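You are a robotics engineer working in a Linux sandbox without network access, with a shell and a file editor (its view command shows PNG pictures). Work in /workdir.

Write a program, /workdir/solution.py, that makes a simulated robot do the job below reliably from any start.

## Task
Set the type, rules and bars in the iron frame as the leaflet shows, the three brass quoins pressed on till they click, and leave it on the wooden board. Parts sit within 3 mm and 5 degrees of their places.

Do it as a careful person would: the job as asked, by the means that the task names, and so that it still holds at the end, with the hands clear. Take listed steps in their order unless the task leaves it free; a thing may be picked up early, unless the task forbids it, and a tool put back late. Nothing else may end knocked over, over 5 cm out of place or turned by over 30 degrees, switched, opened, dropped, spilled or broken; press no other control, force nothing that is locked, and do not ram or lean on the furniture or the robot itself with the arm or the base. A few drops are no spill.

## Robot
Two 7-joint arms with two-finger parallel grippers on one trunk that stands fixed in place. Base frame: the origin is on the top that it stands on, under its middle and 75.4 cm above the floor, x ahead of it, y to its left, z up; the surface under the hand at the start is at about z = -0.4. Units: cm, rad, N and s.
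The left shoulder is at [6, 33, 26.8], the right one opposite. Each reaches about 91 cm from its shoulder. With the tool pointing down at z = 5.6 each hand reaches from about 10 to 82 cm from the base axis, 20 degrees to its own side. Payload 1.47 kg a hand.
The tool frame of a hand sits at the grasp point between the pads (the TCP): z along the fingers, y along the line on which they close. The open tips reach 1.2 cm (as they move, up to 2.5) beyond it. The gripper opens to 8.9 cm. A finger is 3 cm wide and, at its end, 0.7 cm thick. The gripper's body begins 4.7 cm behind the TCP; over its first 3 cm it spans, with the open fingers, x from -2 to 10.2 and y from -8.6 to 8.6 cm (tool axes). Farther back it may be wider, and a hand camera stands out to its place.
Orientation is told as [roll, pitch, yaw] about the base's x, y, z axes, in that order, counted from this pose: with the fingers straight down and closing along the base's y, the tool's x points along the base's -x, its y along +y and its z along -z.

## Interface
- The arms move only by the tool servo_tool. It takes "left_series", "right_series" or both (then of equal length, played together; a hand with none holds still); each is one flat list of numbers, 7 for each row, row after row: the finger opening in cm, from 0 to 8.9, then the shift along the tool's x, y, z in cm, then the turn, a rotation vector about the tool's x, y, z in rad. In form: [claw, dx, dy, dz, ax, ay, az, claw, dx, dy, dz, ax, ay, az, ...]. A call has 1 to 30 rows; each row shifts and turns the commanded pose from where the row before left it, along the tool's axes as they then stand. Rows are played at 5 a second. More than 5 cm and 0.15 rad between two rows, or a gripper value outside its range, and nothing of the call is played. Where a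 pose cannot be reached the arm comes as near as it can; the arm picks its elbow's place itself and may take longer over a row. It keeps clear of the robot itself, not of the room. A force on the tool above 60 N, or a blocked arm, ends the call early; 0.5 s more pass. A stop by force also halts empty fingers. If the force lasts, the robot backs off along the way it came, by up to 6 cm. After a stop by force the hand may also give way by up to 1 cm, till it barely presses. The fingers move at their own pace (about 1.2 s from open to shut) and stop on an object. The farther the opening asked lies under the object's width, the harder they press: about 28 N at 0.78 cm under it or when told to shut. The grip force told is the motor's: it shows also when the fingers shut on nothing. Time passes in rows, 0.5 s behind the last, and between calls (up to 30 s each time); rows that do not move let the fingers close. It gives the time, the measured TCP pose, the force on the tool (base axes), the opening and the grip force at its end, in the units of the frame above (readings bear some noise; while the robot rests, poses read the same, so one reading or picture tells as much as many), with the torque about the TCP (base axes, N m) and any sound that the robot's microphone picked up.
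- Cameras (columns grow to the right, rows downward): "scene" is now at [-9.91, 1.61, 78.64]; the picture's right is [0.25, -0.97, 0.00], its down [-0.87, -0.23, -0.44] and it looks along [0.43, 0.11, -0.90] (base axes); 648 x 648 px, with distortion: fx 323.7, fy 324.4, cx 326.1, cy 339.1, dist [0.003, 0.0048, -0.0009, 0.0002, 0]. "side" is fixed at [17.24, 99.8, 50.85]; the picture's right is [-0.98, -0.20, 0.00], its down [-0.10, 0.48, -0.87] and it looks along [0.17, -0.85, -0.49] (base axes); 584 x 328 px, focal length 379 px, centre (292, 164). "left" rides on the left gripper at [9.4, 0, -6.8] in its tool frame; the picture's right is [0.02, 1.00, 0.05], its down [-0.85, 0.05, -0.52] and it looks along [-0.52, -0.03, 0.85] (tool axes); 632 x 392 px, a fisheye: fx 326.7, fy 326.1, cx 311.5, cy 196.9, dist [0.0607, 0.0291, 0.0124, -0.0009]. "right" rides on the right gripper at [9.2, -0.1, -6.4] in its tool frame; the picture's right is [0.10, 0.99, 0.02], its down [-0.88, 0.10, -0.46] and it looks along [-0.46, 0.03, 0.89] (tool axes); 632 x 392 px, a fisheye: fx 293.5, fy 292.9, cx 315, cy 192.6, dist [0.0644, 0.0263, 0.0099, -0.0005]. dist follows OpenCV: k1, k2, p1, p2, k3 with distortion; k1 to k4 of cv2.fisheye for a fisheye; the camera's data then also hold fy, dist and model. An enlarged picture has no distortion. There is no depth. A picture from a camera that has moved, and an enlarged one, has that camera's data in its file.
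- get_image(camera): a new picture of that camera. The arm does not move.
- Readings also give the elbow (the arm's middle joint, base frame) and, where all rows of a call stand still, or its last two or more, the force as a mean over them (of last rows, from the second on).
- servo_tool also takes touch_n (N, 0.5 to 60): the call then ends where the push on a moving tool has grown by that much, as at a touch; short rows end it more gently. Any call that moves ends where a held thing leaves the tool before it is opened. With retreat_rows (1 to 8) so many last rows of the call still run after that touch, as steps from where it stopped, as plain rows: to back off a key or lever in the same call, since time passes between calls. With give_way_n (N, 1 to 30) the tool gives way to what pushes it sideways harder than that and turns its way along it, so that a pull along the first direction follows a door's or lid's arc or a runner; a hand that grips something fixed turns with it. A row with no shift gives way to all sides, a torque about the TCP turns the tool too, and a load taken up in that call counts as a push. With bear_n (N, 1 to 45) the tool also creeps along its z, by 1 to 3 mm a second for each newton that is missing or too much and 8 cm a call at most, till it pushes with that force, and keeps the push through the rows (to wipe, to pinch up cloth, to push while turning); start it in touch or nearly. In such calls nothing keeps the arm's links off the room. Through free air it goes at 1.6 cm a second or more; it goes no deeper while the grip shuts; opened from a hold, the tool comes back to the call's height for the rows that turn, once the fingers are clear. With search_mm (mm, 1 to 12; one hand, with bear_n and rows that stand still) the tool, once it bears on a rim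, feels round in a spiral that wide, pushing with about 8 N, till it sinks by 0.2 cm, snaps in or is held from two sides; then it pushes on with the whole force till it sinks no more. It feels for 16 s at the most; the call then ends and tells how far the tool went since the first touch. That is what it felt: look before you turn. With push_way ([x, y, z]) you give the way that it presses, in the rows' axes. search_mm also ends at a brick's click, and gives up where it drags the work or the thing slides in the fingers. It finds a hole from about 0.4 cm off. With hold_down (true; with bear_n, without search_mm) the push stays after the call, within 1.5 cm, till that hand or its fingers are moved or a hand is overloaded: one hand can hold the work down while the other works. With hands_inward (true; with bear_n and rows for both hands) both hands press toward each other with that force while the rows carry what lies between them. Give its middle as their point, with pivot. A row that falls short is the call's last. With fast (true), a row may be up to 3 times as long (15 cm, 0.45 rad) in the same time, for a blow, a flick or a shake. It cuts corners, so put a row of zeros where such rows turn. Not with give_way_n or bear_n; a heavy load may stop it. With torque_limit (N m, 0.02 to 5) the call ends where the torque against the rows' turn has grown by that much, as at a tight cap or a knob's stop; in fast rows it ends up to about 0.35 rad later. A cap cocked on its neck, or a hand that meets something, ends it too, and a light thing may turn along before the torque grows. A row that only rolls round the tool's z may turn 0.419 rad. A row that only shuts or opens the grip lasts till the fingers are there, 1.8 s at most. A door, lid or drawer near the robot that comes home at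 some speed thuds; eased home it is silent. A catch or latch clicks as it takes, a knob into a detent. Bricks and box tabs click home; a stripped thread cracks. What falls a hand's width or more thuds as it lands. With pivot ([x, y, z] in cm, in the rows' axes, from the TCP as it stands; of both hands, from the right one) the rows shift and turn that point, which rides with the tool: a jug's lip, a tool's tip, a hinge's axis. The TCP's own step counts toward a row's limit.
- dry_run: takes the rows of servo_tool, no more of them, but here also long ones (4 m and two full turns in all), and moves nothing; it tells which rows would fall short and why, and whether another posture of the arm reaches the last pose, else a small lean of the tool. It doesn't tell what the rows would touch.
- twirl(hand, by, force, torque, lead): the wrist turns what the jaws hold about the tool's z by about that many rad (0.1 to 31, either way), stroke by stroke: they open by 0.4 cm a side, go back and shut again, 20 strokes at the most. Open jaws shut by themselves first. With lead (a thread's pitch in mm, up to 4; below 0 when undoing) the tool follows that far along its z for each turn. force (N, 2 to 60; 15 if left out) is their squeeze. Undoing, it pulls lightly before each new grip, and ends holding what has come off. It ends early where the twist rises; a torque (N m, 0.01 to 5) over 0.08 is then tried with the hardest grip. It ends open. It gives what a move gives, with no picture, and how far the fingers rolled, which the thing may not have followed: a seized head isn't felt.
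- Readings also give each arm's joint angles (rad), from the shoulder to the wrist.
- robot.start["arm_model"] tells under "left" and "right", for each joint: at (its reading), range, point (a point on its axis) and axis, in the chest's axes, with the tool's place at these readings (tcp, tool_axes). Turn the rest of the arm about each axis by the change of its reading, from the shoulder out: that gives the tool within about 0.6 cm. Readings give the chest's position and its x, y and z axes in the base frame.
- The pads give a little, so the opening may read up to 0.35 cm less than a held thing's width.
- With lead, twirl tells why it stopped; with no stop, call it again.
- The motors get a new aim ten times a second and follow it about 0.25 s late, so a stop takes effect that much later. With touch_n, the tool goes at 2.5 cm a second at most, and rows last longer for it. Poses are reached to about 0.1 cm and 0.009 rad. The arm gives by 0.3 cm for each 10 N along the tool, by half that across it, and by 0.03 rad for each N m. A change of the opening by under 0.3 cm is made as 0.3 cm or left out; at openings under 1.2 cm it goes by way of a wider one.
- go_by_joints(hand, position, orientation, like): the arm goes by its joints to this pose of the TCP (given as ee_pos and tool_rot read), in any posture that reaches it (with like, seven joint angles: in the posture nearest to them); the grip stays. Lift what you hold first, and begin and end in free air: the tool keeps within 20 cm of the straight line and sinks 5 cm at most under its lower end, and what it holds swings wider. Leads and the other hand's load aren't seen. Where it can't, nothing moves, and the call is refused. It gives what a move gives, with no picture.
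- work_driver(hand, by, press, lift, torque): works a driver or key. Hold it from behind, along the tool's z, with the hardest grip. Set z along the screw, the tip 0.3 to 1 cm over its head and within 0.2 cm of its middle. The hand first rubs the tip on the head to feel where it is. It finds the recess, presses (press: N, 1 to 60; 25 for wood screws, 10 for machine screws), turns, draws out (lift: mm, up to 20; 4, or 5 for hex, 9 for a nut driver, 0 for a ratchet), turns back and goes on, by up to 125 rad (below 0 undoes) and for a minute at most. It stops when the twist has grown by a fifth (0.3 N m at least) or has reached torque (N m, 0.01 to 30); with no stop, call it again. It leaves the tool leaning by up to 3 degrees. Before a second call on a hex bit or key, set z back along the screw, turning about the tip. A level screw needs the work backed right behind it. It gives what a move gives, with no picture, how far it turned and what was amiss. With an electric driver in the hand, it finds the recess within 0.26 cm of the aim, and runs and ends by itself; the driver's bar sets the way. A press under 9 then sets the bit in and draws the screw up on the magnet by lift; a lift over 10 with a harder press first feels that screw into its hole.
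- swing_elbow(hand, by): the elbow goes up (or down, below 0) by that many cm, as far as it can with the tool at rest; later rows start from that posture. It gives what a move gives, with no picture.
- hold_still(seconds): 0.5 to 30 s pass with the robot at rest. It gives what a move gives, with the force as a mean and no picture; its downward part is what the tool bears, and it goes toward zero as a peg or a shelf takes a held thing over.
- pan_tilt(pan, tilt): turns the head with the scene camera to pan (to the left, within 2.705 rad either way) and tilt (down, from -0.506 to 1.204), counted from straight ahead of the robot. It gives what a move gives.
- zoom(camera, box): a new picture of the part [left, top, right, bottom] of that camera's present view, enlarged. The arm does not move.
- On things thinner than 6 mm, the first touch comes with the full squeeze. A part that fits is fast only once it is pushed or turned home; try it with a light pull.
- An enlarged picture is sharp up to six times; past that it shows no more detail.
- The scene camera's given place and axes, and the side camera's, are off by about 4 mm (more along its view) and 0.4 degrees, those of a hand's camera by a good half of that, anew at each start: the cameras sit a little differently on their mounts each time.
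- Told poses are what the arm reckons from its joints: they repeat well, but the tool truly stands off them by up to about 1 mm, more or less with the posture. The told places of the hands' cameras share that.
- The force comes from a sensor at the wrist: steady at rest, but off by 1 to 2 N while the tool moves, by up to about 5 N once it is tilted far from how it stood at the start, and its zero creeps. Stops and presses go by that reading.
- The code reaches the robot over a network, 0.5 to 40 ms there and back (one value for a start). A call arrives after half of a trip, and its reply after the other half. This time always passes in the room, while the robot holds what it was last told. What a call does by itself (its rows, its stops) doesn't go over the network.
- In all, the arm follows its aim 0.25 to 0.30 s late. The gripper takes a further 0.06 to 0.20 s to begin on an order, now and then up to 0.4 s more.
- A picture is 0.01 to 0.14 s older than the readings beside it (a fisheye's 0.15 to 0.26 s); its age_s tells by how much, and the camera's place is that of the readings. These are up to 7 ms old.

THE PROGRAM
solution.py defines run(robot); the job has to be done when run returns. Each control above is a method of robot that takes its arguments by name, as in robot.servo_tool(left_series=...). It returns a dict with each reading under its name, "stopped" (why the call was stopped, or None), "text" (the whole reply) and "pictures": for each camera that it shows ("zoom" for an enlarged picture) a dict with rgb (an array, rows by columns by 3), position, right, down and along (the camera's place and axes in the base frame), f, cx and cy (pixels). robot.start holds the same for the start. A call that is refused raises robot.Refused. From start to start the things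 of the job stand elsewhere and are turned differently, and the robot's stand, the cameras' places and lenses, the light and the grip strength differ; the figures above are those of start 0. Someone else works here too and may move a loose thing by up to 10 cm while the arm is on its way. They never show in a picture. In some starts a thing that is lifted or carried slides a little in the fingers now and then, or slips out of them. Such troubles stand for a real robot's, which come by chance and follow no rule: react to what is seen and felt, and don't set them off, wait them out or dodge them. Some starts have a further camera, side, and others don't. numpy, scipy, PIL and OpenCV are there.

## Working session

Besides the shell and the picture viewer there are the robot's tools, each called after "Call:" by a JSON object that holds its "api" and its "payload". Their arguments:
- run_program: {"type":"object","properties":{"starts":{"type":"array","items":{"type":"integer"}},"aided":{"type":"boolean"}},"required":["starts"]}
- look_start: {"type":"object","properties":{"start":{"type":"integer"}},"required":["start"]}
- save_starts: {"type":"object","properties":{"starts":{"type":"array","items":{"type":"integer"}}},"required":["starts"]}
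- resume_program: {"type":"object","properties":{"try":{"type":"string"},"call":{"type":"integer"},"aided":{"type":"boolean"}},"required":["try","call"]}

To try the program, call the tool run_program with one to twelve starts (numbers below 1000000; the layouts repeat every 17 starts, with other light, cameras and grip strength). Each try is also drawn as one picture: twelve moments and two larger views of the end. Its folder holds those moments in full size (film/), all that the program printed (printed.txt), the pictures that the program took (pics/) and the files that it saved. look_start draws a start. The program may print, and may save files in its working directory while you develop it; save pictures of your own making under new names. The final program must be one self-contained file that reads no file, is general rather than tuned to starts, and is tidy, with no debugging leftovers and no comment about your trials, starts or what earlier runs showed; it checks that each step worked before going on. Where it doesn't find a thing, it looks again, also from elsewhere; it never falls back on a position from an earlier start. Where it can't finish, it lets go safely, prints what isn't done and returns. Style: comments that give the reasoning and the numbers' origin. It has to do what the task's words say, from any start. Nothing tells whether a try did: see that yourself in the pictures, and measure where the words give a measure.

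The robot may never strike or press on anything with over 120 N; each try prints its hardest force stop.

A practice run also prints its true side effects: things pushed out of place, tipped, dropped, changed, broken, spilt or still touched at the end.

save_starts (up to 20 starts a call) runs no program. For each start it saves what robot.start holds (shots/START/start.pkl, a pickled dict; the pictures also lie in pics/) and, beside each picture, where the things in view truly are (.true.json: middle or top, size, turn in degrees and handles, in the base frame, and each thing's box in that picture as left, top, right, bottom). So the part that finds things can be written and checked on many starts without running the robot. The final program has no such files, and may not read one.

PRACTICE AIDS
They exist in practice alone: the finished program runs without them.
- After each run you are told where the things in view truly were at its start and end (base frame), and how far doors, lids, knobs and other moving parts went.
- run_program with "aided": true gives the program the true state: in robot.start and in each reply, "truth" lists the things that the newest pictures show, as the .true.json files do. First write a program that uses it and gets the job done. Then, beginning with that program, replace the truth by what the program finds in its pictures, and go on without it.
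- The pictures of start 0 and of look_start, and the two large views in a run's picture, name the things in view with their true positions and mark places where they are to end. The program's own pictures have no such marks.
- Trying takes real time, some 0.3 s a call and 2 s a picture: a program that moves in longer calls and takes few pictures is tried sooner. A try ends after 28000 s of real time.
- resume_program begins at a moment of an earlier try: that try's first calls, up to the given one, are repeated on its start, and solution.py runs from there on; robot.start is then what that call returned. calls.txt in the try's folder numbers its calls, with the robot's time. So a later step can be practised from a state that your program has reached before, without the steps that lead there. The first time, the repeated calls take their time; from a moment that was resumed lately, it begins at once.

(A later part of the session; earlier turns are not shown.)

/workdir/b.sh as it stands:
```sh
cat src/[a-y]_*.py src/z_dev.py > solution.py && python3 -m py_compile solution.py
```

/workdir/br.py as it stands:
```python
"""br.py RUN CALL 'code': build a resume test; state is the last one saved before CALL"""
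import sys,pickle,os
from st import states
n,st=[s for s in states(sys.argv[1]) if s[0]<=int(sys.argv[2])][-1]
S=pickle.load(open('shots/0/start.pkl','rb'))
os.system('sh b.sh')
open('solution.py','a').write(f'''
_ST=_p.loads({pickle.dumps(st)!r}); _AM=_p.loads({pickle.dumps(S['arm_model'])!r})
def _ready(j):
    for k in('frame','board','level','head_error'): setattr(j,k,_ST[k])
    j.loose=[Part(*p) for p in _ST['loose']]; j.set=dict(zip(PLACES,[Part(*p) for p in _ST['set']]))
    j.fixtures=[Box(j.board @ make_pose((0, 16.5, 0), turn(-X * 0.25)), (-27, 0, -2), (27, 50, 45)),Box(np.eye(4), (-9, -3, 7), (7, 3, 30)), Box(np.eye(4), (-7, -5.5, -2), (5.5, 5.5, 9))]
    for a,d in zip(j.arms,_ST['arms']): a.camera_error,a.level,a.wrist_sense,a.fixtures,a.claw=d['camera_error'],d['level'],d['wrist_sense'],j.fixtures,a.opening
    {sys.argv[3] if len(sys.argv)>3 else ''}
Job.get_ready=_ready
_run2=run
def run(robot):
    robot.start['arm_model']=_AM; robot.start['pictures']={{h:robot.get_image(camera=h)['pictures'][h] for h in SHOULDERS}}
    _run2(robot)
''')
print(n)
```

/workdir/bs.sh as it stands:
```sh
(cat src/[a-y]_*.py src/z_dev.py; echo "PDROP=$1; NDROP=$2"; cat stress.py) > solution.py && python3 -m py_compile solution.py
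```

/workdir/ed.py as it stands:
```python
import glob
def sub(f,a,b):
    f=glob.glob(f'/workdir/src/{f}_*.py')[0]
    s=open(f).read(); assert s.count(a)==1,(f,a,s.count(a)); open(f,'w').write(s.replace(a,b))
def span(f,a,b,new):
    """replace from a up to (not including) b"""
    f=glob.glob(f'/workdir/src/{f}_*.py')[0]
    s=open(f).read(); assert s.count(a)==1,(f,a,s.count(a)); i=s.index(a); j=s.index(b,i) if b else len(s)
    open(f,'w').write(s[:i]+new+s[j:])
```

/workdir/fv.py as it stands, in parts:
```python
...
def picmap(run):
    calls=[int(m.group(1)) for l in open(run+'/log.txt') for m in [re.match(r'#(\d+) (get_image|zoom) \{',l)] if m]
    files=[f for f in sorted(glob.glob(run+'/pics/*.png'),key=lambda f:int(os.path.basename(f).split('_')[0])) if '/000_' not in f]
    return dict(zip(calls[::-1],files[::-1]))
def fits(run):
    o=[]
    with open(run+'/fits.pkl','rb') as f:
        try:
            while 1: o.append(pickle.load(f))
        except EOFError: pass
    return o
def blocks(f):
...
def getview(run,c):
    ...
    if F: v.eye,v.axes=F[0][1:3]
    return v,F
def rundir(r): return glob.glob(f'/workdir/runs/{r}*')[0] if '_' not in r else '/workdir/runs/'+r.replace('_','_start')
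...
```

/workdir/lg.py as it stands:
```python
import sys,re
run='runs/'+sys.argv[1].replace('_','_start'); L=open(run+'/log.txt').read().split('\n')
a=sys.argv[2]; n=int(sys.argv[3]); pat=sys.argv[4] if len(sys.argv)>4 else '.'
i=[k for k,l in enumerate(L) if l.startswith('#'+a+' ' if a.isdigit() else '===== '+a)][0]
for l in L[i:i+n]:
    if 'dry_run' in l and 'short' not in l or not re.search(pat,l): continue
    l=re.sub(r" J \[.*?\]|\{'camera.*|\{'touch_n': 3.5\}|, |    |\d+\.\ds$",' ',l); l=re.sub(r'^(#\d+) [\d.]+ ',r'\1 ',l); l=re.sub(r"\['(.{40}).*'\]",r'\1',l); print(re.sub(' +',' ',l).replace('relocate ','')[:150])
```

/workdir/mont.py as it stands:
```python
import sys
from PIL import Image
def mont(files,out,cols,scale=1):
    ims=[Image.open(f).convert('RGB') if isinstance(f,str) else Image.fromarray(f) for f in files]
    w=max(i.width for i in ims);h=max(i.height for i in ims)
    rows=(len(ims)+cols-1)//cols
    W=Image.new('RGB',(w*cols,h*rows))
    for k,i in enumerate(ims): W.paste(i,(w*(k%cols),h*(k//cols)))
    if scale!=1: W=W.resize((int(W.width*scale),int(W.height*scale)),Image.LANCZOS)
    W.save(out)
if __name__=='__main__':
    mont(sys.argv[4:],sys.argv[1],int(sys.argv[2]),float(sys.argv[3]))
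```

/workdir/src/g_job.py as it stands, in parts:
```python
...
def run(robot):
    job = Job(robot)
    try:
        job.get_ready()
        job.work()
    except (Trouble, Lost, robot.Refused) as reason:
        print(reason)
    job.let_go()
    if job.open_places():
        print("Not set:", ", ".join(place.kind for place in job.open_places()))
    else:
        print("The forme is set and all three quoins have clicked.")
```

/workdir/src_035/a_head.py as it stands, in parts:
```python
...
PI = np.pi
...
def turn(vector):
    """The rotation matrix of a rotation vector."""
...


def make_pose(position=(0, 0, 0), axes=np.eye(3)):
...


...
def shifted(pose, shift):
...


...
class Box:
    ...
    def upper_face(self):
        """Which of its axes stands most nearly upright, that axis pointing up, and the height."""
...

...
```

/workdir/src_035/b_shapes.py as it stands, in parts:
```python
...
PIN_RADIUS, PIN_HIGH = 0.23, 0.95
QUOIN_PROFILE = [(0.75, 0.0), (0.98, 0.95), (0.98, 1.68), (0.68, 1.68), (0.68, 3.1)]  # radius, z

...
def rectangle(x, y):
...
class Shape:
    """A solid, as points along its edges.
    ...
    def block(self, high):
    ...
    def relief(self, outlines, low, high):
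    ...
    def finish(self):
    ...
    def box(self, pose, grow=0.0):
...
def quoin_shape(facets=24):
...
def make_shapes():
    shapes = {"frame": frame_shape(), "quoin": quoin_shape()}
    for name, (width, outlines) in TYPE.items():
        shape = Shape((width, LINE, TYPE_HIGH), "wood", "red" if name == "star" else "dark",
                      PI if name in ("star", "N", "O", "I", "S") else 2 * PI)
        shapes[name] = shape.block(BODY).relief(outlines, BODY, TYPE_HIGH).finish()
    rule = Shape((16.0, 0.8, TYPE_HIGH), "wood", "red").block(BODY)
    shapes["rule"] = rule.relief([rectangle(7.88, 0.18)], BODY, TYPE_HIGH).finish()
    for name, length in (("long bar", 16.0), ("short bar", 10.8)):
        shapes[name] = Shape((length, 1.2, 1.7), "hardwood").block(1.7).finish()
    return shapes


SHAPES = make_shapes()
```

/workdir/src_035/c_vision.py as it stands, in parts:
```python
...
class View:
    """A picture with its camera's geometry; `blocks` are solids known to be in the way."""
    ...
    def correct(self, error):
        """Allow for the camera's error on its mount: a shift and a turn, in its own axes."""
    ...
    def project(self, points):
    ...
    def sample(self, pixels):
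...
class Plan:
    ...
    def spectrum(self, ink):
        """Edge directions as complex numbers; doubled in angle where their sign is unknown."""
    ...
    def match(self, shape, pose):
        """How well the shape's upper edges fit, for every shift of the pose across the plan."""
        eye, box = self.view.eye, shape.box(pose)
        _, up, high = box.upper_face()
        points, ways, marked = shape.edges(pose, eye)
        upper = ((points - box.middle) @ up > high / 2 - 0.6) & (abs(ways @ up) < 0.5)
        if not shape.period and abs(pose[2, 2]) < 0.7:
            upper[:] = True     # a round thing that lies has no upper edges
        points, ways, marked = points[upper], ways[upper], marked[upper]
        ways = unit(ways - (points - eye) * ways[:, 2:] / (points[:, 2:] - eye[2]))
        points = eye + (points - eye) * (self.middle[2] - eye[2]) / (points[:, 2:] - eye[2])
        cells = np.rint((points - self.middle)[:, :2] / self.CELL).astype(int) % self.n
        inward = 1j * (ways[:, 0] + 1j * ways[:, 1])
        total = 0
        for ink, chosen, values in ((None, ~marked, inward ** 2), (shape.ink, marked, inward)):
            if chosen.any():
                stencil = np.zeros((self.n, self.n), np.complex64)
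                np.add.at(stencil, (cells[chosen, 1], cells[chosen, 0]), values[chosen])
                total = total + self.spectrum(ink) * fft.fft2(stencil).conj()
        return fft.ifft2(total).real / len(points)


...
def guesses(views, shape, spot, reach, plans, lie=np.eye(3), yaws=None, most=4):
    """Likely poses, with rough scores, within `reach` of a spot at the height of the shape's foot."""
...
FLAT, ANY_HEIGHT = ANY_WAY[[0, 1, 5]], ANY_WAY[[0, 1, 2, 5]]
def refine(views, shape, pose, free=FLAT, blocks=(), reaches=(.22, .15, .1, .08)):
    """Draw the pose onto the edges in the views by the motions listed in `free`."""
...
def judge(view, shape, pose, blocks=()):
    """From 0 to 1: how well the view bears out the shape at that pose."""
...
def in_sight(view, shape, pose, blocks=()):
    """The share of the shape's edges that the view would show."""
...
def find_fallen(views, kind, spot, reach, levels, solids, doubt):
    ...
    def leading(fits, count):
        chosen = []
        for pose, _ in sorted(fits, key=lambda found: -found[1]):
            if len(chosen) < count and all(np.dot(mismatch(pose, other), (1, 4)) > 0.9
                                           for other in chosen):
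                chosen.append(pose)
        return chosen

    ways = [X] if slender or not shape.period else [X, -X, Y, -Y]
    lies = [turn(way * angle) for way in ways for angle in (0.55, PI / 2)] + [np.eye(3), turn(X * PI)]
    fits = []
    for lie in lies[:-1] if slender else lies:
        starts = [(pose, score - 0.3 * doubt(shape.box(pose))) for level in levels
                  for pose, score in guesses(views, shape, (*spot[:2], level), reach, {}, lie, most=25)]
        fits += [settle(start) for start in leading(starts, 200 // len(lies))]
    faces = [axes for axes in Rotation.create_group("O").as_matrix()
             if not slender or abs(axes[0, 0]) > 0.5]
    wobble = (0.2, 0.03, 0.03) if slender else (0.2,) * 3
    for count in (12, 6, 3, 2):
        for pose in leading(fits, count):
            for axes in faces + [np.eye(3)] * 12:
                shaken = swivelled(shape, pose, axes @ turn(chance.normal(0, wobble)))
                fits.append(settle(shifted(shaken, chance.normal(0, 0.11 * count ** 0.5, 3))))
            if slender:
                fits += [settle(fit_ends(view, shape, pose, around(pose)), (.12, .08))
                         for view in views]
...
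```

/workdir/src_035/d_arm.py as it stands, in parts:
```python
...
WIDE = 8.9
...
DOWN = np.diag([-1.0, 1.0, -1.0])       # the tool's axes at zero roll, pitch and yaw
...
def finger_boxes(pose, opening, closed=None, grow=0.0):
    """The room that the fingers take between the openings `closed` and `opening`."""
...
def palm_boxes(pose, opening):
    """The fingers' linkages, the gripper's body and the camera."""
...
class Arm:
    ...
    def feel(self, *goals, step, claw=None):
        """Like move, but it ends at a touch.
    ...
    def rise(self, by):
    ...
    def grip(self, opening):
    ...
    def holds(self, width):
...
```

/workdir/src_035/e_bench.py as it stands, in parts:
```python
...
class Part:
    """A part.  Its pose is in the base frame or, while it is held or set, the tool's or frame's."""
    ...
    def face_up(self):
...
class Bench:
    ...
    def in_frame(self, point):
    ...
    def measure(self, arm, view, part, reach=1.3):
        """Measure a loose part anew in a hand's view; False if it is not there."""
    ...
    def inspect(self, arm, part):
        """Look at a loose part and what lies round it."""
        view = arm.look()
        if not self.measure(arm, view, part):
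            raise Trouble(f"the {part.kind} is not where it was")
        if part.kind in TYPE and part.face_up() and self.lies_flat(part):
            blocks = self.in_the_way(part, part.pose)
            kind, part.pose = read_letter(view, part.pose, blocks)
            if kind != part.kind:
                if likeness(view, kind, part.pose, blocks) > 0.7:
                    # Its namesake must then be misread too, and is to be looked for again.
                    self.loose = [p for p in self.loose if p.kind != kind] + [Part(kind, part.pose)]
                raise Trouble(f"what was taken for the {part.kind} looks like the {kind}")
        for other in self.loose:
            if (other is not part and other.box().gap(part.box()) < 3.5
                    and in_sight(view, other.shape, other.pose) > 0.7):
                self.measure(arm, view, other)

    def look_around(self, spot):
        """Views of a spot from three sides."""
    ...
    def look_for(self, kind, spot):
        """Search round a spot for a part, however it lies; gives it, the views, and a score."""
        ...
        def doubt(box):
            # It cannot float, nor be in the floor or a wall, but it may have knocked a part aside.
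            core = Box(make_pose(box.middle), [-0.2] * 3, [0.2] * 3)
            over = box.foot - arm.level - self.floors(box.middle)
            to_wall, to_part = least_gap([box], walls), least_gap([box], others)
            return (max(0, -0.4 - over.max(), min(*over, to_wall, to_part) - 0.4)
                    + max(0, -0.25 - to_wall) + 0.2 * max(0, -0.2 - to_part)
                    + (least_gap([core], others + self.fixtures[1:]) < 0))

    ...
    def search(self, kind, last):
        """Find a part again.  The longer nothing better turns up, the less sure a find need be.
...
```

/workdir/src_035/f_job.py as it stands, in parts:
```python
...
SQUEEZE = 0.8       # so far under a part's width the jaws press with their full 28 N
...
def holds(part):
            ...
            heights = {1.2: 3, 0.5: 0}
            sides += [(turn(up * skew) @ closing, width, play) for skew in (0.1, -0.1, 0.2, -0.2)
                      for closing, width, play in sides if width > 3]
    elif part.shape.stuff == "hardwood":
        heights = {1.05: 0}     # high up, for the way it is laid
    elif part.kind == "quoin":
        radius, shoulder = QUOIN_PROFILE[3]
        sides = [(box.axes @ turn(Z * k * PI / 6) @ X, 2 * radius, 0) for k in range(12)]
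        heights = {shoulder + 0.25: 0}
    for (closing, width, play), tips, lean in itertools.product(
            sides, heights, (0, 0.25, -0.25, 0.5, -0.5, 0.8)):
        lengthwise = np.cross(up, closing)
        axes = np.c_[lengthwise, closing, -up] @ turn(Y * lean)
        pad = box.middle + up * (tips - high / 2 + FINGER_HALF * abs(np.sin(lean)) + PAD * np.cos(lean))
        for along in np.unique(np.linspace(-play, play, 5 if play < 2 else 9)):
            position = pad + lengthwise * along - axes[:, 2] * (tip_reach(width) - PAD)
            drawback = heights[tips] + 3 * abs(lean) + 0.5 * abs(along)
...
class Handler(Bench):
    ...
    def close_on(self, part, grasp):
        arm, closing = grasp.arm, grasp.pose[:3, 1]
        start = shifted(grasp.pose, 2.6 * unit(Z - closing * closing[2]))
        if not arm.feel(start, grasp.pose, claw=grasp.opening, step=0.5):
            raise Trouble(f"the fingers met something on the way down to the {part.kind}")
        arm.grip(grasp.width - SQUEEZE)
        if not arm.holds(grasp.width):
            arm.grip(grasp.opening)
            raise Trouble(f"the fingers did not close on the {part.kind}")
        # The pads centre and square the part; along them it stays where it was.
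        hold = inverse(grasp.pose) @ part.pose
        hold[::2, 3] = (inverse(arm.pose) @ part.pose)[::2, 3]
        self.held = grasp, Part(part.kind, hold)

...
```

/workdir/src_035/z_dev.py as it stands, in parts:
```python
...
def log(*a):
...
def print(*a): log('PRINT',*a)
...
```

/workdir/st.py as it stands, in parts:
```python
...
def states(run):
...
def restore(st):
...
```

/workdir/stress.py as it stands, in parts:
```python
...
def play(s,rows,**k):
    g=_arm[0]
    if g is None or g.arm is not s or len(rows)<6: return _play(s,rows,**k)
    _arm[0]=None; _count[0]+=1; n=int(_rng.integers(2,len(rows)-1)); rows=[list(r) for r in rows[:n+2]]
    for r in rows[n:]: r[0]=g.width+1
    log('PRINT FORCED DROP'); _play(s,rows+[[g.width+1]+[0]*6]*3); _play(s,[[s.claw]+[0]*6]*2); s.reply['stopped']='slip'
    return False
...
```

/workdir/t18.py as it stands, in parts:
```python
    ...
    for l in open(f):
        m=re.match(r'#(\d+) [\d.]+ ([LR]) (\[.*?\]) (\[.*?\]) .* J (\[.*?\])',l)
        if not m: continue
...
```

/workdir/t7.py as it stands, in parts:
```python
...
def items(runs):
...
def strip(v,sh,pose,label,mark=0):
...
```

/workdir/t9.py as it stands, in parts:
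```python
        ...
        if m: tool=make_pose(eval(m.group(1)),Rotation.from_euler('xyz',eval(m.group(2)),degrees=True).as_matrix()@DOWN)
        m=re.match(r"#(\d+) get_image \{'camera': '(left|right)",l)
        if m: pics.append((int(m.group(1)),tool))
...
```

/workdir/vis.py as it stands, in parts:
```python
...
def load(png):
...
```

View /workdir/v/a.png

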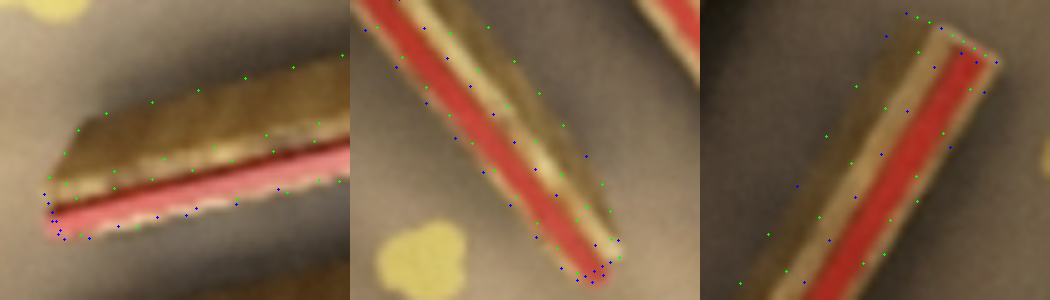

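```bash
cd /workdir && cat > t22.py <<'EOF'
from fv import *
import random; random.seed(1)
D=[]
for run in sorted(glob.glob('runs/03[156]_*')):
    try: F=[f for f in fits(run) if f[3]=='rule' and f[6]>.55 and f[0] and f[5][2,2]>.9999]; pm=picmap(run)
    except Exception: continue
    for f in random.sample(F,4):
        if f[0] in pm:
            v=View(load(pm[f[0]])); v.eye,v.axes=f[1:3]; D.append((v,f[5],blocks(f)))
def score(L=16,W=.8,l=7.88,w=.18,B=2.0,T=2.33):
    sh=Shape((L,W,T),'wood','red').block(B).relief([rectangle(l,w)],B,T).finish()
    return np.mean([judge(v,sh,refine([v],sh,p,FLAT,b),b) for v,p,b in D])
P=dict(L=16,W=.8,l=7.88,w=.18,B=2.0,T=2.33); print(len(D),round(score(),3))
for it in range(2):
  for k,d in (('l',.04),('w',.02),('L',.06),('W',.03),('T',.04),('B',.04)):
    c=[P[k]+d*i for i in range(-3,4)]; s=[score(**{**P,k:x}) for x in c]; P[k]=round(c[np.argmax(s)],3)
    if it: print(k,P[k],np.round(s,3))
EOF
OMP_NUM_THREADS=1 python3 t22.py
```

```text
128 0.696
l 7.96 [0.792 0.793 0.795 0.796 0.794 0.791 0.789]
w 0.14 [0.704 0.77  0.794 0.796 0.773 0.703 0.613]
L 16.06 [0.787 0.792 0.794 0.796 0.793 0.787 0.78 ]
W 0.8 [0.739 0.768 0.787 0.796 0.794 0.782 0.761]
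T 2.33 [0.756 0.774 0.788 0.796 0.794 0.779 0.755]
B 2.0 [0.753 0.78  0.795 0.796 0.783 0.767 0.746]
```

```bash
cd /workdir && cat > e1.py <<'EOF'
from ed import *
sub('b','rectangle(7.88, 0.18)','rectangle(7.95, 0.13)')
EOF
python3 e1.py
cat > t23.py <<'EOF'
from fv import *
import random; random.seed(1)
def data(kind,n):
    D=[]
    for run in sorted(glob.glob('runs/03[15]_*')):
        try: F=[f for f in fits(run) if f[3]==kind and f[6]>.5 and f[0] and f[5][2,2]>.9999]; pm=picmap(run)
        except Exception: continue
        for f in random.sample(F,min(n,len(F))):
            if f[0] in pm:
                v=View(load(pm[f[0]])); v.eye,v.axes=f[1:3]; D.append((v,f[5],blocks(f)))
    return D
def tune(D,make,P,steps):
    def score(Q):
        sh=make(**Q); return np.mean([judge(v,sh,refine([v],sh,p,FLAT,b),b) for v,p,b in D])
    s0=score(P)
    for it in range(2):
        for k,d in steps.items():
            c=[P[k]+d*i for i in range(-2,3)]; s=[score({**P,k:x}) for x in c]; P[k]=round(c[np.argmax(s)],3)
    print(len(D),round(s0,3),round(max(s),3),P)
for kind,L in (('long bar',16),('short bar',10.8)):
    tune(data(kind,4),lambda L,W,H:Shape((L,W,H),'hardwood').block(H).finish(),dict(L=L,W=1.2,H=1.7),dict(L=.05,W=.025,H=.04))
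def quoin(r0,z1,r1,z2,r2,H):
    QUOIN_PROFILE[:]=[(r0,0),(r1,z1),(r1,z2),(r2,z2),(r2,H)]; return quoin_shape()
tune(data('quoin',4),quoin,dict(r0=.75,z1=.95,r1=.98,z2=1.68,r2=.68,H=3.1),dict(r0=.025,z1=.1,r1=.02,z2=.04,r2=.02,H=.03))
EOF
OMP_NUM_THREADS=1 python3 t23.py; sed -n 1,25p drops.py | cut -c1-220; ls t*.py | while read f; do grep -l "find_fallen\|look_for" $f; done
```

```text
88 0.756 0.864 {'L': 16.1, 'W': 1.175, 'H': 1.78}
88 0.801 0.847 {'L': 10.9, 'W': 1.175, 'H': 1.7}
88 0.713 0.762 {'r0': 0.8, 'z1': 0.95, 'r1': 1.0, 'z2': 1.6, 'r2': 0.7, 'H': 3.13}
from st import *
from mont import mont
from vis import draw
def drops():
    o=[]
    for fn in sorted(glob.glob('runs/018*/drops.pkl')):
        with open(fn,'rb') as f:
            try:
                while 1:
                    kind,spot,st,vs,tr=pickle.load(f); views=[]
                    for p,e,a,bl in vs:
                        v=View(p,[Box(make_pose(m,x),-h,h) for x,m,h in bl]); v.eye,v.axes=e,a; views.append(v)
                    T=[t for t in (tr['things'] if isinstance(tr,dict) else tr or []) if 'centre' in t and nm(t)==kind]
                    T=min(T,key=lambda t:np.linalg.norm(t['centre'][:2]-spot[:2]),default=None)
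                    o.append((kind,spot,st,views,T))
            except EOFError: pass
    return o
def crop(im,v,p,r=75):
    x,y=v.project(np.array(p,float)).astype(int); im=cv2.copyMakeBorder(im,300,300,300,300,0); return np.ascontiguousarray(im[y+300-r:y+300+r,x+300-r:x+300+r])
if __name__=='__main__':
    D=drops(); ims=[]
    for i,(kind,spot,st,views,T) in enumerate(D):
        im=crop(views[1].picture['rgb'],views[1],T['centre'] if T and kind!='rule' else (*spot[:2],st['level']+1),80)
        cv2.putText(im,f'{i} {kind} {T.get("tilt","") if T else ""}',(2,12),0,.45,(0,0,255)); ims.append(im)
    mont(ims,'v/a.png',8)
t11.py
tr.py
```

```bash
cd /workdir && python3 - <<'EOF'
s=open('t23.py').read(); s=s[:s.index('for kind,L in')]
s+='''
for kind,L in (('long bar',16),('short bar',10.8)):
    D=data(kind,5); o=[]
    for dl,W,H in itertools.product((0,.05,.1),(1.17,1.2),(1.7,1.75,1.8,1.85)):
        sh=Shape((L+dl,W,H),'hardwood').block(H).finish(); o.append((round(float(np.mean([judge(v,sh,refine([v],sh,p,FLAT,b),b) for v,p,b in D])),3),dl,W,H))
    print(sorted(o)[::-1][:6],[x for x in o if x[1:3]==(0,1.2)])
'''
open('t24.py','w').write(s)
EOF
OMP_NUM_THREADS=1 python3 t24.py; cat t11.py | cut -c1-260; grep -n "1\.7\b" src/[a-g]*.py
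```

```text
[(0.86, 0.1, 1.17, 1.8), (0.86, 0.1, 1.17, 1.75), (0.86, 0.05, 1.17, 1.8), (0.857, 0.1, 1.2, 1.75), (0.851, 0.05, 1.2, 1.8), (0.851, 0, 1.17, 1.8)] [(0.759, 0, 1.2, 1.7), (0.812, 0, 1.2, 1.75), (0.844, 0, 1.2, 1.8), (0.833, 0, 1.2, 1.85)]
[(0.844, 0.1, 1.17, 1.7), (0.838, 0.1, 1.2, 1.7), (0.838, 0.05, 1.17, 1.75), (0.838, 0.05, 1.17, 1.7), (0.836, 0, 1.17, 1.8), (0.831, 0.1, 1.17, 1.75)] [(0.8, 0, 1.2, 1.7), (0.821, 0, 1.2, 1.75), (0.815, 0, 1.2, 1.8), (0.787, 0, 1.2, 1.85)]
from drops import *
D=drops(); sel=eval(sys.argv[1]); out={}; GT={}
for f in glob.glob('v/gt?.pkl'): GT.update(pickle.load(open(f,'rb')))
old={}
for f in glob.glob('v/out*.pkl'): old.update(pickle.load(open(f,'rb')))
for i in sel:
    kind,spot,st,views,T=D[i]; j=restore(st); sh=SHAPES[kind]; t0=time.time()
    for k in range(i):
        o=(GT[k],1) if k in GT else out.get(k,old.get(k))
        if (D[k][2]['board']==st['board']).all() and o and o[1]>.45: j.loose.append(Part(D[k][0],o[0]))
    j.look_around=lambda s:(j.arms[0],views); j.arms[0].level=j.level
    part,_,sc=j.look_for(kind,spot); pose=part.pose; out[i]=pose,sc
    m=sh.box(pose).middle
    e=min(mismatch(pose@flat_pose(0,0,0,y),GT[i])[1] for y in np.arange(0,6,sh.period)) if i in GT else None
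    print(i,kind,'%.2f t%.0f'%(sc,np.degrees(np.arccos(np.clip(pose[2,2],-1,1)))),('/%s d%.2f'%(T.get('tilt'),np.linalg.norm(m-T['centre'])) if T else 'foot%.2f'%(sh.box(pose).foot-j.level)),'' if e is None else 'e%.0f'%np.degrees(e),'%.0fs'%(time.time()-t0),e
    im=crop(draw(views[1],[(kind,pose)]),views[1],T['centre'] if T and kind!='rule' else m,80); cv2.putText(im,f'{i} {kind} {sc:.2f}',(2,12),0,.45,(0,0,255)); cv2.imwrite(f'v/d{i:02}.png',im[...,::-1])
if len(sel)==24: pickle.dump(out,open(f'v/out{min(sel)}.pkl','wb'))
src/b_shapes.py:153:        shapes[name] = Shape((length, 1.2, 1.7), "hardwood").block(1.7).finish()
```

```bash
cd /workdir && cat > e1.py <<'EOF'
from ed import *
sub('b','Shape((length, 1.2, 1.7), "hardwood").block(1.7)','Shape((length, 1.2, 1.78), "hardwood").block(1.78)')
sub('b','[(0.75, 0.0), (0.98, 0.95), (0.98, 1.68), (0.68, 1.68), (0.68, 3.1)]  # radius, z','[(0.8, 0.0), (1.0, 0.95), (1.0, 1.6), (0.7, 1.6), (0.7, 3.1)]    # radius, z')
sub('f','{shoulder + 0.25: 0}','{shoulder + 0.35: 0}     # clear of the bar beside its seat')
sub('e','''                    and in_sight(view, other.shape, other.pose) > 0.7):
                self.measure(arm, view, other)

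    def look_around''','''                    and in_sight(view, other.shape, other.pose) > (0.3 if other.shape.slender else 0.7)):
                self.measure(arm, view, other)

    def look_around''')
sub('e','''            return (max(0, -0.4 - over.max(), min(*over, to_wall, to_part) - 0.4)
                    + max(0, -0.25 - to_wall) + 0.2 * max(0, -0.2 - to_part)
''','''            # Mostly it comes to lie flat on a floor, though no rule stands on its strip.
            propped = (box.upper_face()[1][2] < 0.995 or abs(over).min() > 0.3
                       or kind == "rule" and box.axes[2, 2] < -0.7)
            return (max(0, -0.4 - over.max(), min(*over, to_wall, to_part) - 0.4)
                    + max(0, -0.25 - to_wall) + 0.2 * max(0, -0.2 - to_part) + 0.06 * propped
''')
EOF
python3 e1.py
cat > t25.py <<'EOF'
"""t25.py RUN start,start [regex]: replay look_for offline"""
from fv import picmap,rundir,load,re
from st import *
for s in sys.argv[2].split(','):
    r=sys.argv[1]+'_'+s; run=rundir(r); S=states(r); pm=picmap(run); seen=[]; print('\n#',s,end=' ')
    for l in open(run+'/log.txt'):
        m=re.match(r'#(\d+) [\d.]+ ([LR]) (\[.*?\]) (\[.*?\])',l)
        if m: last=m
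        m=re.match(r"#(\d+) get_image \{'camera': '(left|right)",l)
        if m: seen.append((int(m.group(1)),last))
        m=re.match(r' +look_for (.*) \((\S+) (\S+) (\S+) y\S+ t(\d+)\) (\S+)',l)
        if m and re.search(sys.argv[3],m.group(1)):
            kind=m.group(1); old=np.array(m.groups()[1:4],float); j=restore([x for x in S if x[0]<=seen[-1][0]][-1][1]); a=j.arms['LR'.index(last.group(2))]; V=[]
            for c,p in seen[-3:]:
                pose=make_pose(eval(p.group(3)),Rotation.from_euler('xyz',eval(p.group(4)),degrees=True).as_matrix()@DOWN)
                V.append(View(load(pm[c]),finger_boxes(pose,WIDE,grow=.12)+palm_boxes(pose,WIDE))); V[-1].correct(a.camera_error)
            nxt=[x for x in S if x[0]>=seen[-1][0]]
            if not nxt: continue
            j.loose=[Part(*p) for p in nxt[0][1]['loose']]; k=max(i for i,p in enumerate(j.loose) if p.kind==kind); del j.loose[k]
            j.look_around=lambda s:(a,V)
            part,_,sc=j.look_for(kind,np.r_[(old[:2]+pose[:2,3])/2,j.level])
            print('%s@%d t%s/%s>t%.0f/%.2f d%.1f;'%(kind[0],seen[-1][0],m.group(5),m.group(6)[1:],np.degrees(np.arccos(np.clip(part.pose[2,2],-1,1))),sc,np.linalg.norm(part.pose[:3,3]-old)),end=' ',flush=True)
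EOF
(OMP_NUM_THREADS=1 python3 t25.py 036 238,245,247,239 'rule|bar|quoin' > v/o1.txt 2>&1 &) ; OMP_NUM_THREADS=1 timeout 570 python3 t25.py 036 254,248 'rule|bar|quoin' > v/o2.txt 2>&1; cat v/o1.txt v/o2.txt
```

```text
# 238 r@287 t77/.69>t0/0.77 d2.6; r@341 t96/.61>t0/0.76 d3.3; r@361 t12/.61>t0/0.78 d0.4; r@367 t180/.61>t0/0.74 d2.3; r@387 t17/.59>t0/0.73 d0.7; r@407 t12/.61>t0/0.76 d0.5; r@413 t180/.65>t0/0.73 d2.3; r@468 t165/.51>t179/0.44 d10.3; r@518 t80/.64>t90/0.64 d2.9; r@594 t90/.84>t90/0.82 d0.0; r@652 t0/.74>t0/0.83 d0.0; r@691 t90/.85>t90/0.85 d0.0; 
# 245 r@80 t7/.61>t7/0.68 d0.1; r@133 t7/.71>t7/0.73 d0.0; r@176 t172/.61>t6/0.76 d2.1; 
# 254 r@97 t9/.60>t8/0.70 d0.0; r@150 t8/.67>t8/0.69 d0.0; r@401 t90/.77>t90/0.78 d0.0; r@413 t90/.80>t90/0.79 d0.0; l@761 t19/.42>t89/0.44 d6.6; l@808 t57/.46>t57/0.39 d1.5; l@821 t11/.72>t3/0.29 d12.2; l@891 t0/.82>t0/0.81 d0.0; l@903 t0/.82>t0/0.81 d0.0; l@915 t0/.85>t0/0.85 d0.0; l@959 t0/.83>t0/0.84 d0.0; q@1052 t90/.59>t90/0.56 d0.1; q@1108 t90/.69>t90/0.65 d0.0; q@1152 t90/.66>t90/0.62 d0.0; q@1205 t90/.66>t90/0.61 d0.0; q@1246 t90/.64>t90/0.54 d0.1; q@1288 t90/.65>t90/0.54 d0.0; q@1332 t90/.69>t90/0.59 d0.1; 
# 248 r@87 t0/.59>t0/0.68 d0.1; 
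```

```bash
cd /workdir && python3 lg.py 036_254 1023 420 "choose|look_for|PRINT|touch_n" | cut -c1-105 | uniq | head -24; grep "get_image {'camera': '[lr]" runs/036_start254/log.txt | awk -F'[# ]' '($2>850 && $2<890)||($2>1105&&$2<1145){printf "%s ",$2}'
```

```text
PRINT the quoin did not come along
 look_for quoin (19.19 2.20 1.99 y83.8 t90) 0.59 
 look_for quoin (19.19 2.19 1.99 y78.0 t90) 0.69 
 choose_grasp left h176 tilt-29 w3.1 o3.48 (19.19 2.19 1.99 y78.0 t90) 
 choose_grasp left h-180 tilt-29 w3.1 o3.45 (19.31 2.14 1.99 y70.6 t90) 
 choose_grasp left h-180 tilt-29 w3.1 o3.46 (19.34 2.17 1.99 y70.7 t90) 
#1117 L [19.44 3.67 5.11] [0 -29 -179] F [0.2 -1.2 1.7] w 3.48 0.2 
PRINT the quoin did not come along
 look_for quoin (18.92 2.31 1.99 y-90.4 t90) 0.66 
 look_for quoin (18.91 2.33 1.99 y85.3 t90) 0.66 
 choose_grasp left h-11 tilt29 w3.1 o3.50 (18.91 2.33 1.99 y85.3 t90) 
 choose_grasp left h-11 tilt29 w3.1 o3.52 (18.96 2.35 1.99 y84.8 t90) 
 choose_grasp left h-11 tilt29 w3.1 o3.51 (18.94 2.33 1.99 y87.6 t90) 
#1212 L [19.27 3.86 5.11] [0 29 -11] F [-0.3 -1.5 1.7] w 3.48 0.2 
PRINT the fingers did not close on the quoin
 look_for quoin (19.00 2.38 1.99 y-98.1 t90) 0.64 
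 choose_grasp right h-6 tilt29 w3.1 o3.48 (19.00 2.38 1.99 y-98.1 t90) 
 choose_grasp right h-8 tilt29 w3.1 o3.51 (18.98 2.37 1.99 y-114.7 t90) 
 choose_grasp right h-11 tilt29 w3.1 o3.47 (19.00 2.38 1.99 y-83.2 t90) 
#1257 R [19.31 3.91 5.08] [0 29 -11] F [0.6 -1.1 0.3] w 3.51 0.2 
PRINT the fingers did not close on the quoin
 look_for quoin (18.88 2.45 1.99 y90.6 t90) 0.65 
 choose_grasp right h165 tilt-29 w3.1 o3.41 (18.88 2.45 1.99 y90.6 t90) 
 choose_grasp right h167 tilt-29 w3.1 o3.41 (18.98 2.39 1.99 y119.0 t90) 
854 860 887 889 1106 1108 1111 1116 
```

```bash
cd /workdir && pkill -f t25.py; cat v/o1.txt | tail -3 | cut -c1-400; cat > t26.py <<'EOF'
from fv import picmap,rundir,load,re
from st import *
r='036_254'; pm=picmap(rundir(r)); S=states(r); j=restore(S[-1][1]); ims=[]
cs=[c for c in sorted(pm) if 1103<=c<=1116 or 1240<c<1257]
for c in cs:
    p=load(pm[c])
    if p.get('model')!='fisheye': continue
    v=View(p); x,y=v.project(np.array([19.2,3.8,2.])).astype(int)
    im=cv2.copyMakeBorder(p['rgb'],99,99,99,99,0)[y+99-50:y+99+50,x+99-55:x+99+55]; ims.append(cv2.resize(im,None,fx=2,fy=2,interpolation=cv2.INTER_CUBIC))
cv2.imwrite('v/a.png',np.vstack([np.hstack(ims[:5]),np.hstack(ims[5:10])])[...,::-1]); print(cs)
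EOF
OMP_NUM_THREADS=1 python3 t26.py; python3 lg.py 036_254 1117 6 | cut -c1-120;  python3 lg.py 036_254 1212 3 | cut -c1-120; python3 lg.py 036_254 1257 3 | cut -c1-120
```

```text
# 238 r@287 t77/.69>t0/0.77 d2.6; r@341 t96/.61>t0/0.76 d3.3; r@361 t12/.61>t0/0.78 d0.4; r@367 t180/.61>t0/0.74 d2.3; r@387 t17/.59>t0/0.73 d0.7; r@407 t12/.61>t0/0.76 d0.5; r@413 t180/.65>t0/0.73 d2.3; r@468 t165/.51>t179/0.44 d10.3; r@518 t80/.64>t90/0.64 d2.9; r@594 t90/.84>t90/0.82 d0.0; r@652 t0/.74>t0/0.83 d0.0; r@691 t90/.85>t90/0.85 d0.0; 
# 245 r@80 t7/.61>t7/0.68 d0.1; r@133 t7/.71>t7/0.73 d0.0; r@176 t172/.61>t6/0.76 d2.1; r@223 t6/.71>t5/0.79 d0.0; 
[1104, 1106, 1108, 1111, 1116, 1242, 1244, 1246, 1253, 1255]
#1117 L [19.44 3.67 5.11] [0 -29 -179] F [0.2 -1.2 1.7] w 3.48 0.2 
#1118 L [19.44 3.68 5.09] [0 -29 -179] F [0.4 -1.4 1.5] w 3.19 23.5 
 >> put_aside []
#1120 L [21.98 7.57 8.56] [0 -29 -170] F [0.2 -1.3 1.6] w 2.29 0.0 stopped in row 5 (left hand): the held t ST
PRINT the quoin did not come along
#1212 L [19.27 3.86 5.11] [0 29 -11] F [-0.3 -1.5 1.7] w 3.48 0.2 
#1213 L [19.32 3.76 5.24] [0 28 -11] F [-0.5 -1.6 2.5] w 2.23 0.1 stopped in row 1 (left hand): the held t ST
#1214 L [19.32 3.76 5.23] [0 28 -11] F [-0.3 -1.5 1.7] w 3.57 0.0 
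#1257 R [19.31 3.91 5.08] [0 29 -11] F [0.6 -1.1 0.3] w 3.51 0.2 
#1258 R [19.24 3.71 5.32] [0 29 -11] F [0.7 -1.3 0.6] w 2.29 0.4 stopped in row 1 (right hand): the held ST
#1259 R [19.24 3.71 5.31] [0 29 -11] F [0.6 -1.1 0.2] w 3.48 0.0 
```

View /workdir/v/a.png

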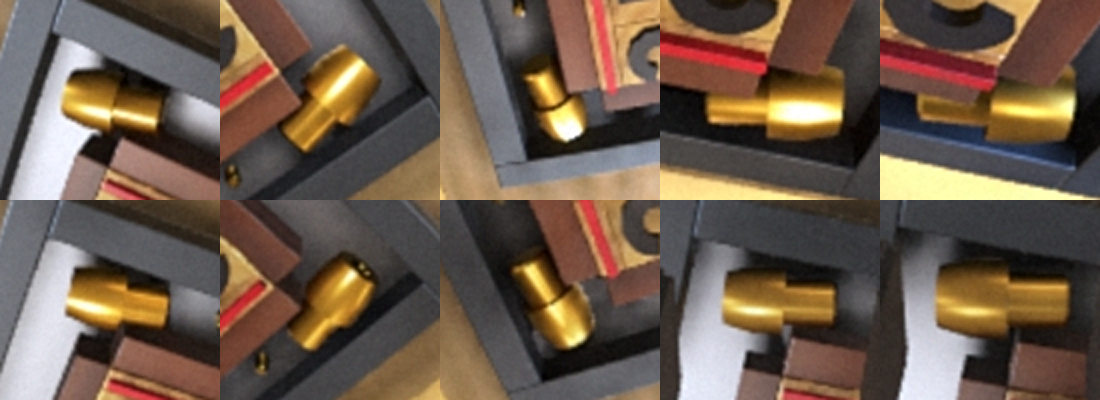

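```bash
cd /workdir && cat > e1.py <<'EOF'
from ed import *
span('c','''    ways = [X] if slender or not shape.period''','''        starts = [(pose, score - 0.3''','''    ways = [X] if slender or not shape.period else [X, -X, Y, -Y]
    lies = [turn(way * angle) for way in ways for angle in (0.55, PI / 2)] + [np.eye(3)]
    if slender:     # with one end up on the frame's wall or on the type
        lies += [turn(Y * pitch) @ turn(X * roll)
                 for pitch, roll in ((0.15, 0), (0.15, PI / 2), (-0.15, PI / 2))]
    else:
        lies.append(turn(X * PI))
    fits = []
    for lie in lies:
''')
sub('f','''        arm.grip(grasp.width - SQUEEZE)
        if not arm.holds(grasp.width):
            arm.grip(grasp.opening)
''','''        # Where a quoin lies in the gap beside a bar, the fingers' corners go as deep as they can.
        if part.kind == "quoin" and not part.face_up() and self.in_frame(part.box().middle):
            if not arm.feel(shifted(grasp.pose, -0.4 * Z), step=0.1):
                arm.rise(0.05)
        arm.grip(grasp.width - SQUEEZE)
        if not arm.holds(grasp.width):
            arm.grip(grasp.opening)
''')
EOF
python3 e1.py
sed -i 's/if m and re.search(sys.argv\[3\],m.group(1)):/if m and re.search(sys.argv[3],m.group(1)+"@%d$"%seen[-1][0]):/' t25.py
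(OMP_NUM_THREADS=1 python3 t25.py 036 238,245 '@(468|518|80|176)\$' > v/o1.txt 2>&1 &) ; OMP_NUM_THREADS=1 timeout 570 python3 t25.py 036 254 '@(97|761|808|821)\$' > v/o2.txt 2>&1; sleep 20; cat v/o1.txt v/o2.txt; grep "look_for long" runs/036_start254/log.txt | head -3;  OMP_NUM_THREADS=1 python3 fv.py 036 254:-759,254:-819,238:-466,238:-516 0.7 2
```

```text
# 238 r@468 t165/.51>t165/0.42 d0.0; r@518 t80/.64>t90/0.64 d2.9; 
# 245 r@80 t7/.61>t7/0.68 d0.1; 
# 254 r@97 t9/.60>t8/0.70 d0.0; l@761 t19/.42>t10/0.72 d13.0; l@808 t57/.46>t57/0.39 d1.5; l@821 t11/.72>t11/0.68 d0.1;     look_for long bar (22.00 8.26 3.54 y75.4 t19) 0.42 33.4s
    look_for long bar (18.19 12.58 1.67 y74.3 t57) 0.46 30.1s
    look_for long bar (23.31 -4.58 1.89 y-104.4 t11) 0.72 29.7s
```

View /workdir/v/a.png

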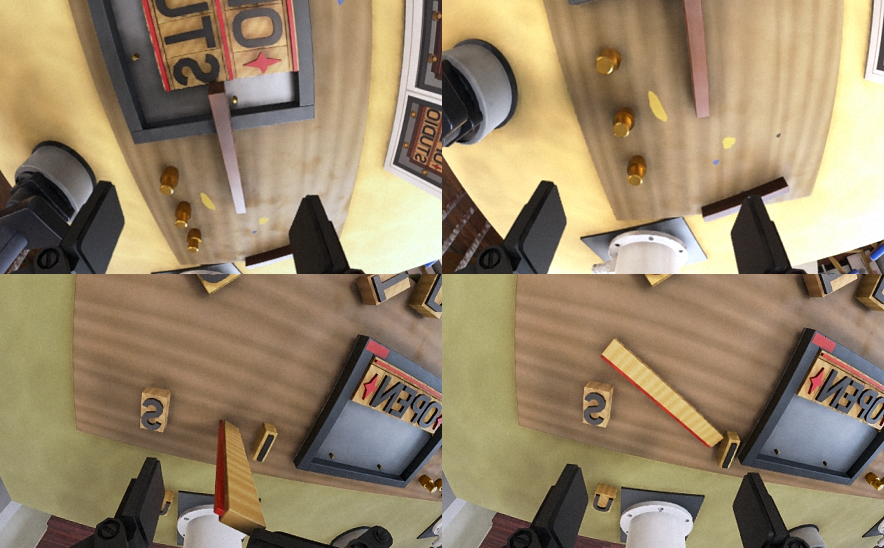

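```bash
cd /workdir && pkill -f t25.py; python3 br.py 036_254 1109
```

```text
1108
```

Call:
{"api": "resume_program", "payload": {"try": "036_start254", "call": 1108}}

```text
start 254: the program ran to its end; ended at 2934 s after 291 calls; force stops 0; side effects: none; picture: runs/037_start254/film.png
truly, at the start (base frame, cm): iron frame middle [26.4, 9.2, 1.5], turned -105.0 degrees; wooden board top [28.2, 8.7, -0.4], turned -105.0 degrees; wooden rule middle [33.9, -12.7, 1.6], turned 61.0 degrees; star ornament middle [44.1, 20.3, 1.6], turned -104.0 degrees; wood letter n middle [42.7, 32.4, 1.6], turned 52.0 degrees; wood letter e middle [29.3, 37.4, 1.6], turned 121.0 degrees; wood letter p middle [36.7, 42.0, 1.6], turned 81.0 degrees; wood letter o middle [40.4, 5.0, 1.6], turned 47.0 degrees; star ornament middle [23.8, 32.7, 1.6], turned 94.0 degrees; wooden rule middle [28.1, -12.8, 1.6], turned 75.0 degrees; wood letter o middle [39.0, 28.5, 1.6], turned -28.0 degrees; wood letter i middle [24.5, 25.5, 1.6], turned -105.0 degrees; wood letter d middle [42.5, 40.8, 1.6], turned -169.0 degrees; wood letter u middle [41.5, 13.1, 1.6], turned -178.0 degrees; wood letter t middle [27.6, 42.7, 1.6], turned 87.0 degrees; wood letter s middle [33.5, 33.3, 1.6], turned 10.0 degrees
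truly, at the end (base frame, cm): iron frame middle [26.4, 9.2, 1.5], turned -105.0 degrees; wooden board top [28.2, 8.7, -0.4], turned -105.0 degrees; wooden rule middle [21.4, 12.2, 2.0], turned 75.0 degrees; star ornament middle [32.6, 16.5, 2.1], turned -105.0 degrees; wood letter n middle [31.9, 13.9, 2.1], turned 75.0 degrees; wood letter e middle [31.2, 11.1, 2.1], turned -105.0 degrees; wood letter p middle [30.5, 8.5, 2.1], turned -105.0 degrees; wood letter o middle [29.8, 5.6, 2.1], turned 75.0 degrees; star ornament middle [29.0, 2.9, 2.1], turned 75.0 degrees; wooden rule middle [27.0, 8.8, 1.4], turned 74.0 degrees; wood letter o middle [26.1, 17.5, 2.1], turned -105.0 degrees; wood letter i middle [24.5, 25.5, 1.6], turned -105.0 degrees; wood letter d middle [42.4, 40.9, 1.6], turned -169.0 degrees; wood letter u middle [25.2, 10.6, 2.6], turned -109.0 degrees; wood letter t middle [24.0, 8.0, 2.6], turned -110.0 degrees; wood letter s middle [23.2, 5.4, 2.5], turned -110.0 degrees
CRASH  c2cn
    shape, axes = _init_nd_shape_and_axes(tmp, s, axes)
                  ~~~~~~~~~~~~~~~~~~~~~~~^^^^^^^^^^^^^^
    raise ValueError("axes exceeds dimensionality of input")
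ValueError: axes exceeds dimensionality of input
```

```bash
cd /workdir && python3 tr.py 037; python3 lg.py 037_254 quoin 34 "choose|touch_n|relocate|w 3.[01]" | cut -c1-110 | head -14
```

```text
## 037_start254 real 1121 cpu 299

 [quoin] move_aside [quoin]; move_aside [quoin]; make_room [quoin]; drag_clear [quoin]; t73/0.38; t91/0.40; t111/0.30; t180/0.55; t40/0.32; move_aside [quoin]; quoin is not where it was@119; t180/0.46; t140/0.52; t151/0.50; t164/0.50; t86/0.41; t89/0.30; t90/0.45; t121/0.35; t90/0.39; t40/0.30;     raise ValueError("axes exceeds dimensi@289; ValueError: axes exceeds dimensionality of@289;  choose_grasp left h176 tilt-29 w3.1 o3.44 (19.19 2.19 1.99 y78.0 t90) 
 quoin (18.93 2.07 2.01 y83.6 t90) 0.43 d0.30 
#9 L [19.03 3.24 5.34] [0 0 165] F [0.2 -1.0 2.5] w 0.0 23.0 ["stopped in row 16 (left hand): the force on the
```

```bash
cd /workdir; grep -A40 Traceback runs/037_start254/log.txt | grep 'solution.py' | awk '{printf "%s ",$NF}'; grep "^#28[4-9] " runs/037_start254/log.txt | cut -c1-150
```

```text
run run work recover search g look_for find_fallen guesses <genexpr> match #284 2926.2 R [20.83, -14.23, 14.1] [0, 0, -14] F [-0.1, -0.8, 0.4] w 8.84 0.1 J [0.5, 0.4, -2.3]   
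#285 get_image {'camera': 'right'} 
#286 2930.2 R [20.85, -14.22, 14.1] [0, 0, -129] F [0.1, -0.9, 0.6] w 8.84 0.1 J [0.1, 0.8, -0.6]   
#287 get_image {'camera': 'right'} 
#288 2934.3 R [20.91, -14.2, 14.09] [0, 0, 117] F [-0.1, -0.8, 0.4] w 8.84 0.0 J [-0.2, 1.0, 1.1]   
#289 get_image {'camera': 'right'} 
```

```bash
cd /workdir && cat > e1.py <<'EOF'
from ed import *
sub('c','''        total = 0
        for ink, chosen''','''        total = np.zeros((self.n, self.n), np.complex64)
        for ink, chosen''')
sub('c','''total = total + self.spectrum(ink)''','''total += self.spectrum(ink)''')
sub('c','''.real / len(points)''','''.real / max(1, len(points))''')
sub('g','''    except (Trouble, Lost, robot.Refused) as reason:
''','''    except Exception as reason:     # whatever went wrong, the hands have to let go and stand off
''')
EOF
python3 e1.py; sed -i 's/n=int(_rng.integers(2,len(rows)-1))/n=int(_rng.integers(max(2,len(rows)-LATE),len(rows)-2))/' stress.py; sed -i 's/NDROP=\$2"/NDROP=$2; LATE=${3:-99}"/' bs.sh
OMP_NUM_THREADS=1 python3 - <<'EOF'
import sys; sys.path.insert(0,'.')
from fv import *
v,_=getview(rundir('036_238'),283)
print(len(guesses([v],SHAPES['quoin'],(70,40,.5),12,{},turn(X*PI))),len(guesses([v],SHAPES['quoin'],(*v.eye[:2],.5),12,{},turn(X*PI))),len(guesses([v],SHAPES['rule'],(34,-9,.5),12,{})))
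EOF
sh bs.sh "{'type':0,'rule':0,'long bar':0,'short bar':0,'quoin':.7}" 2 7
```

```text
0 4 4
```

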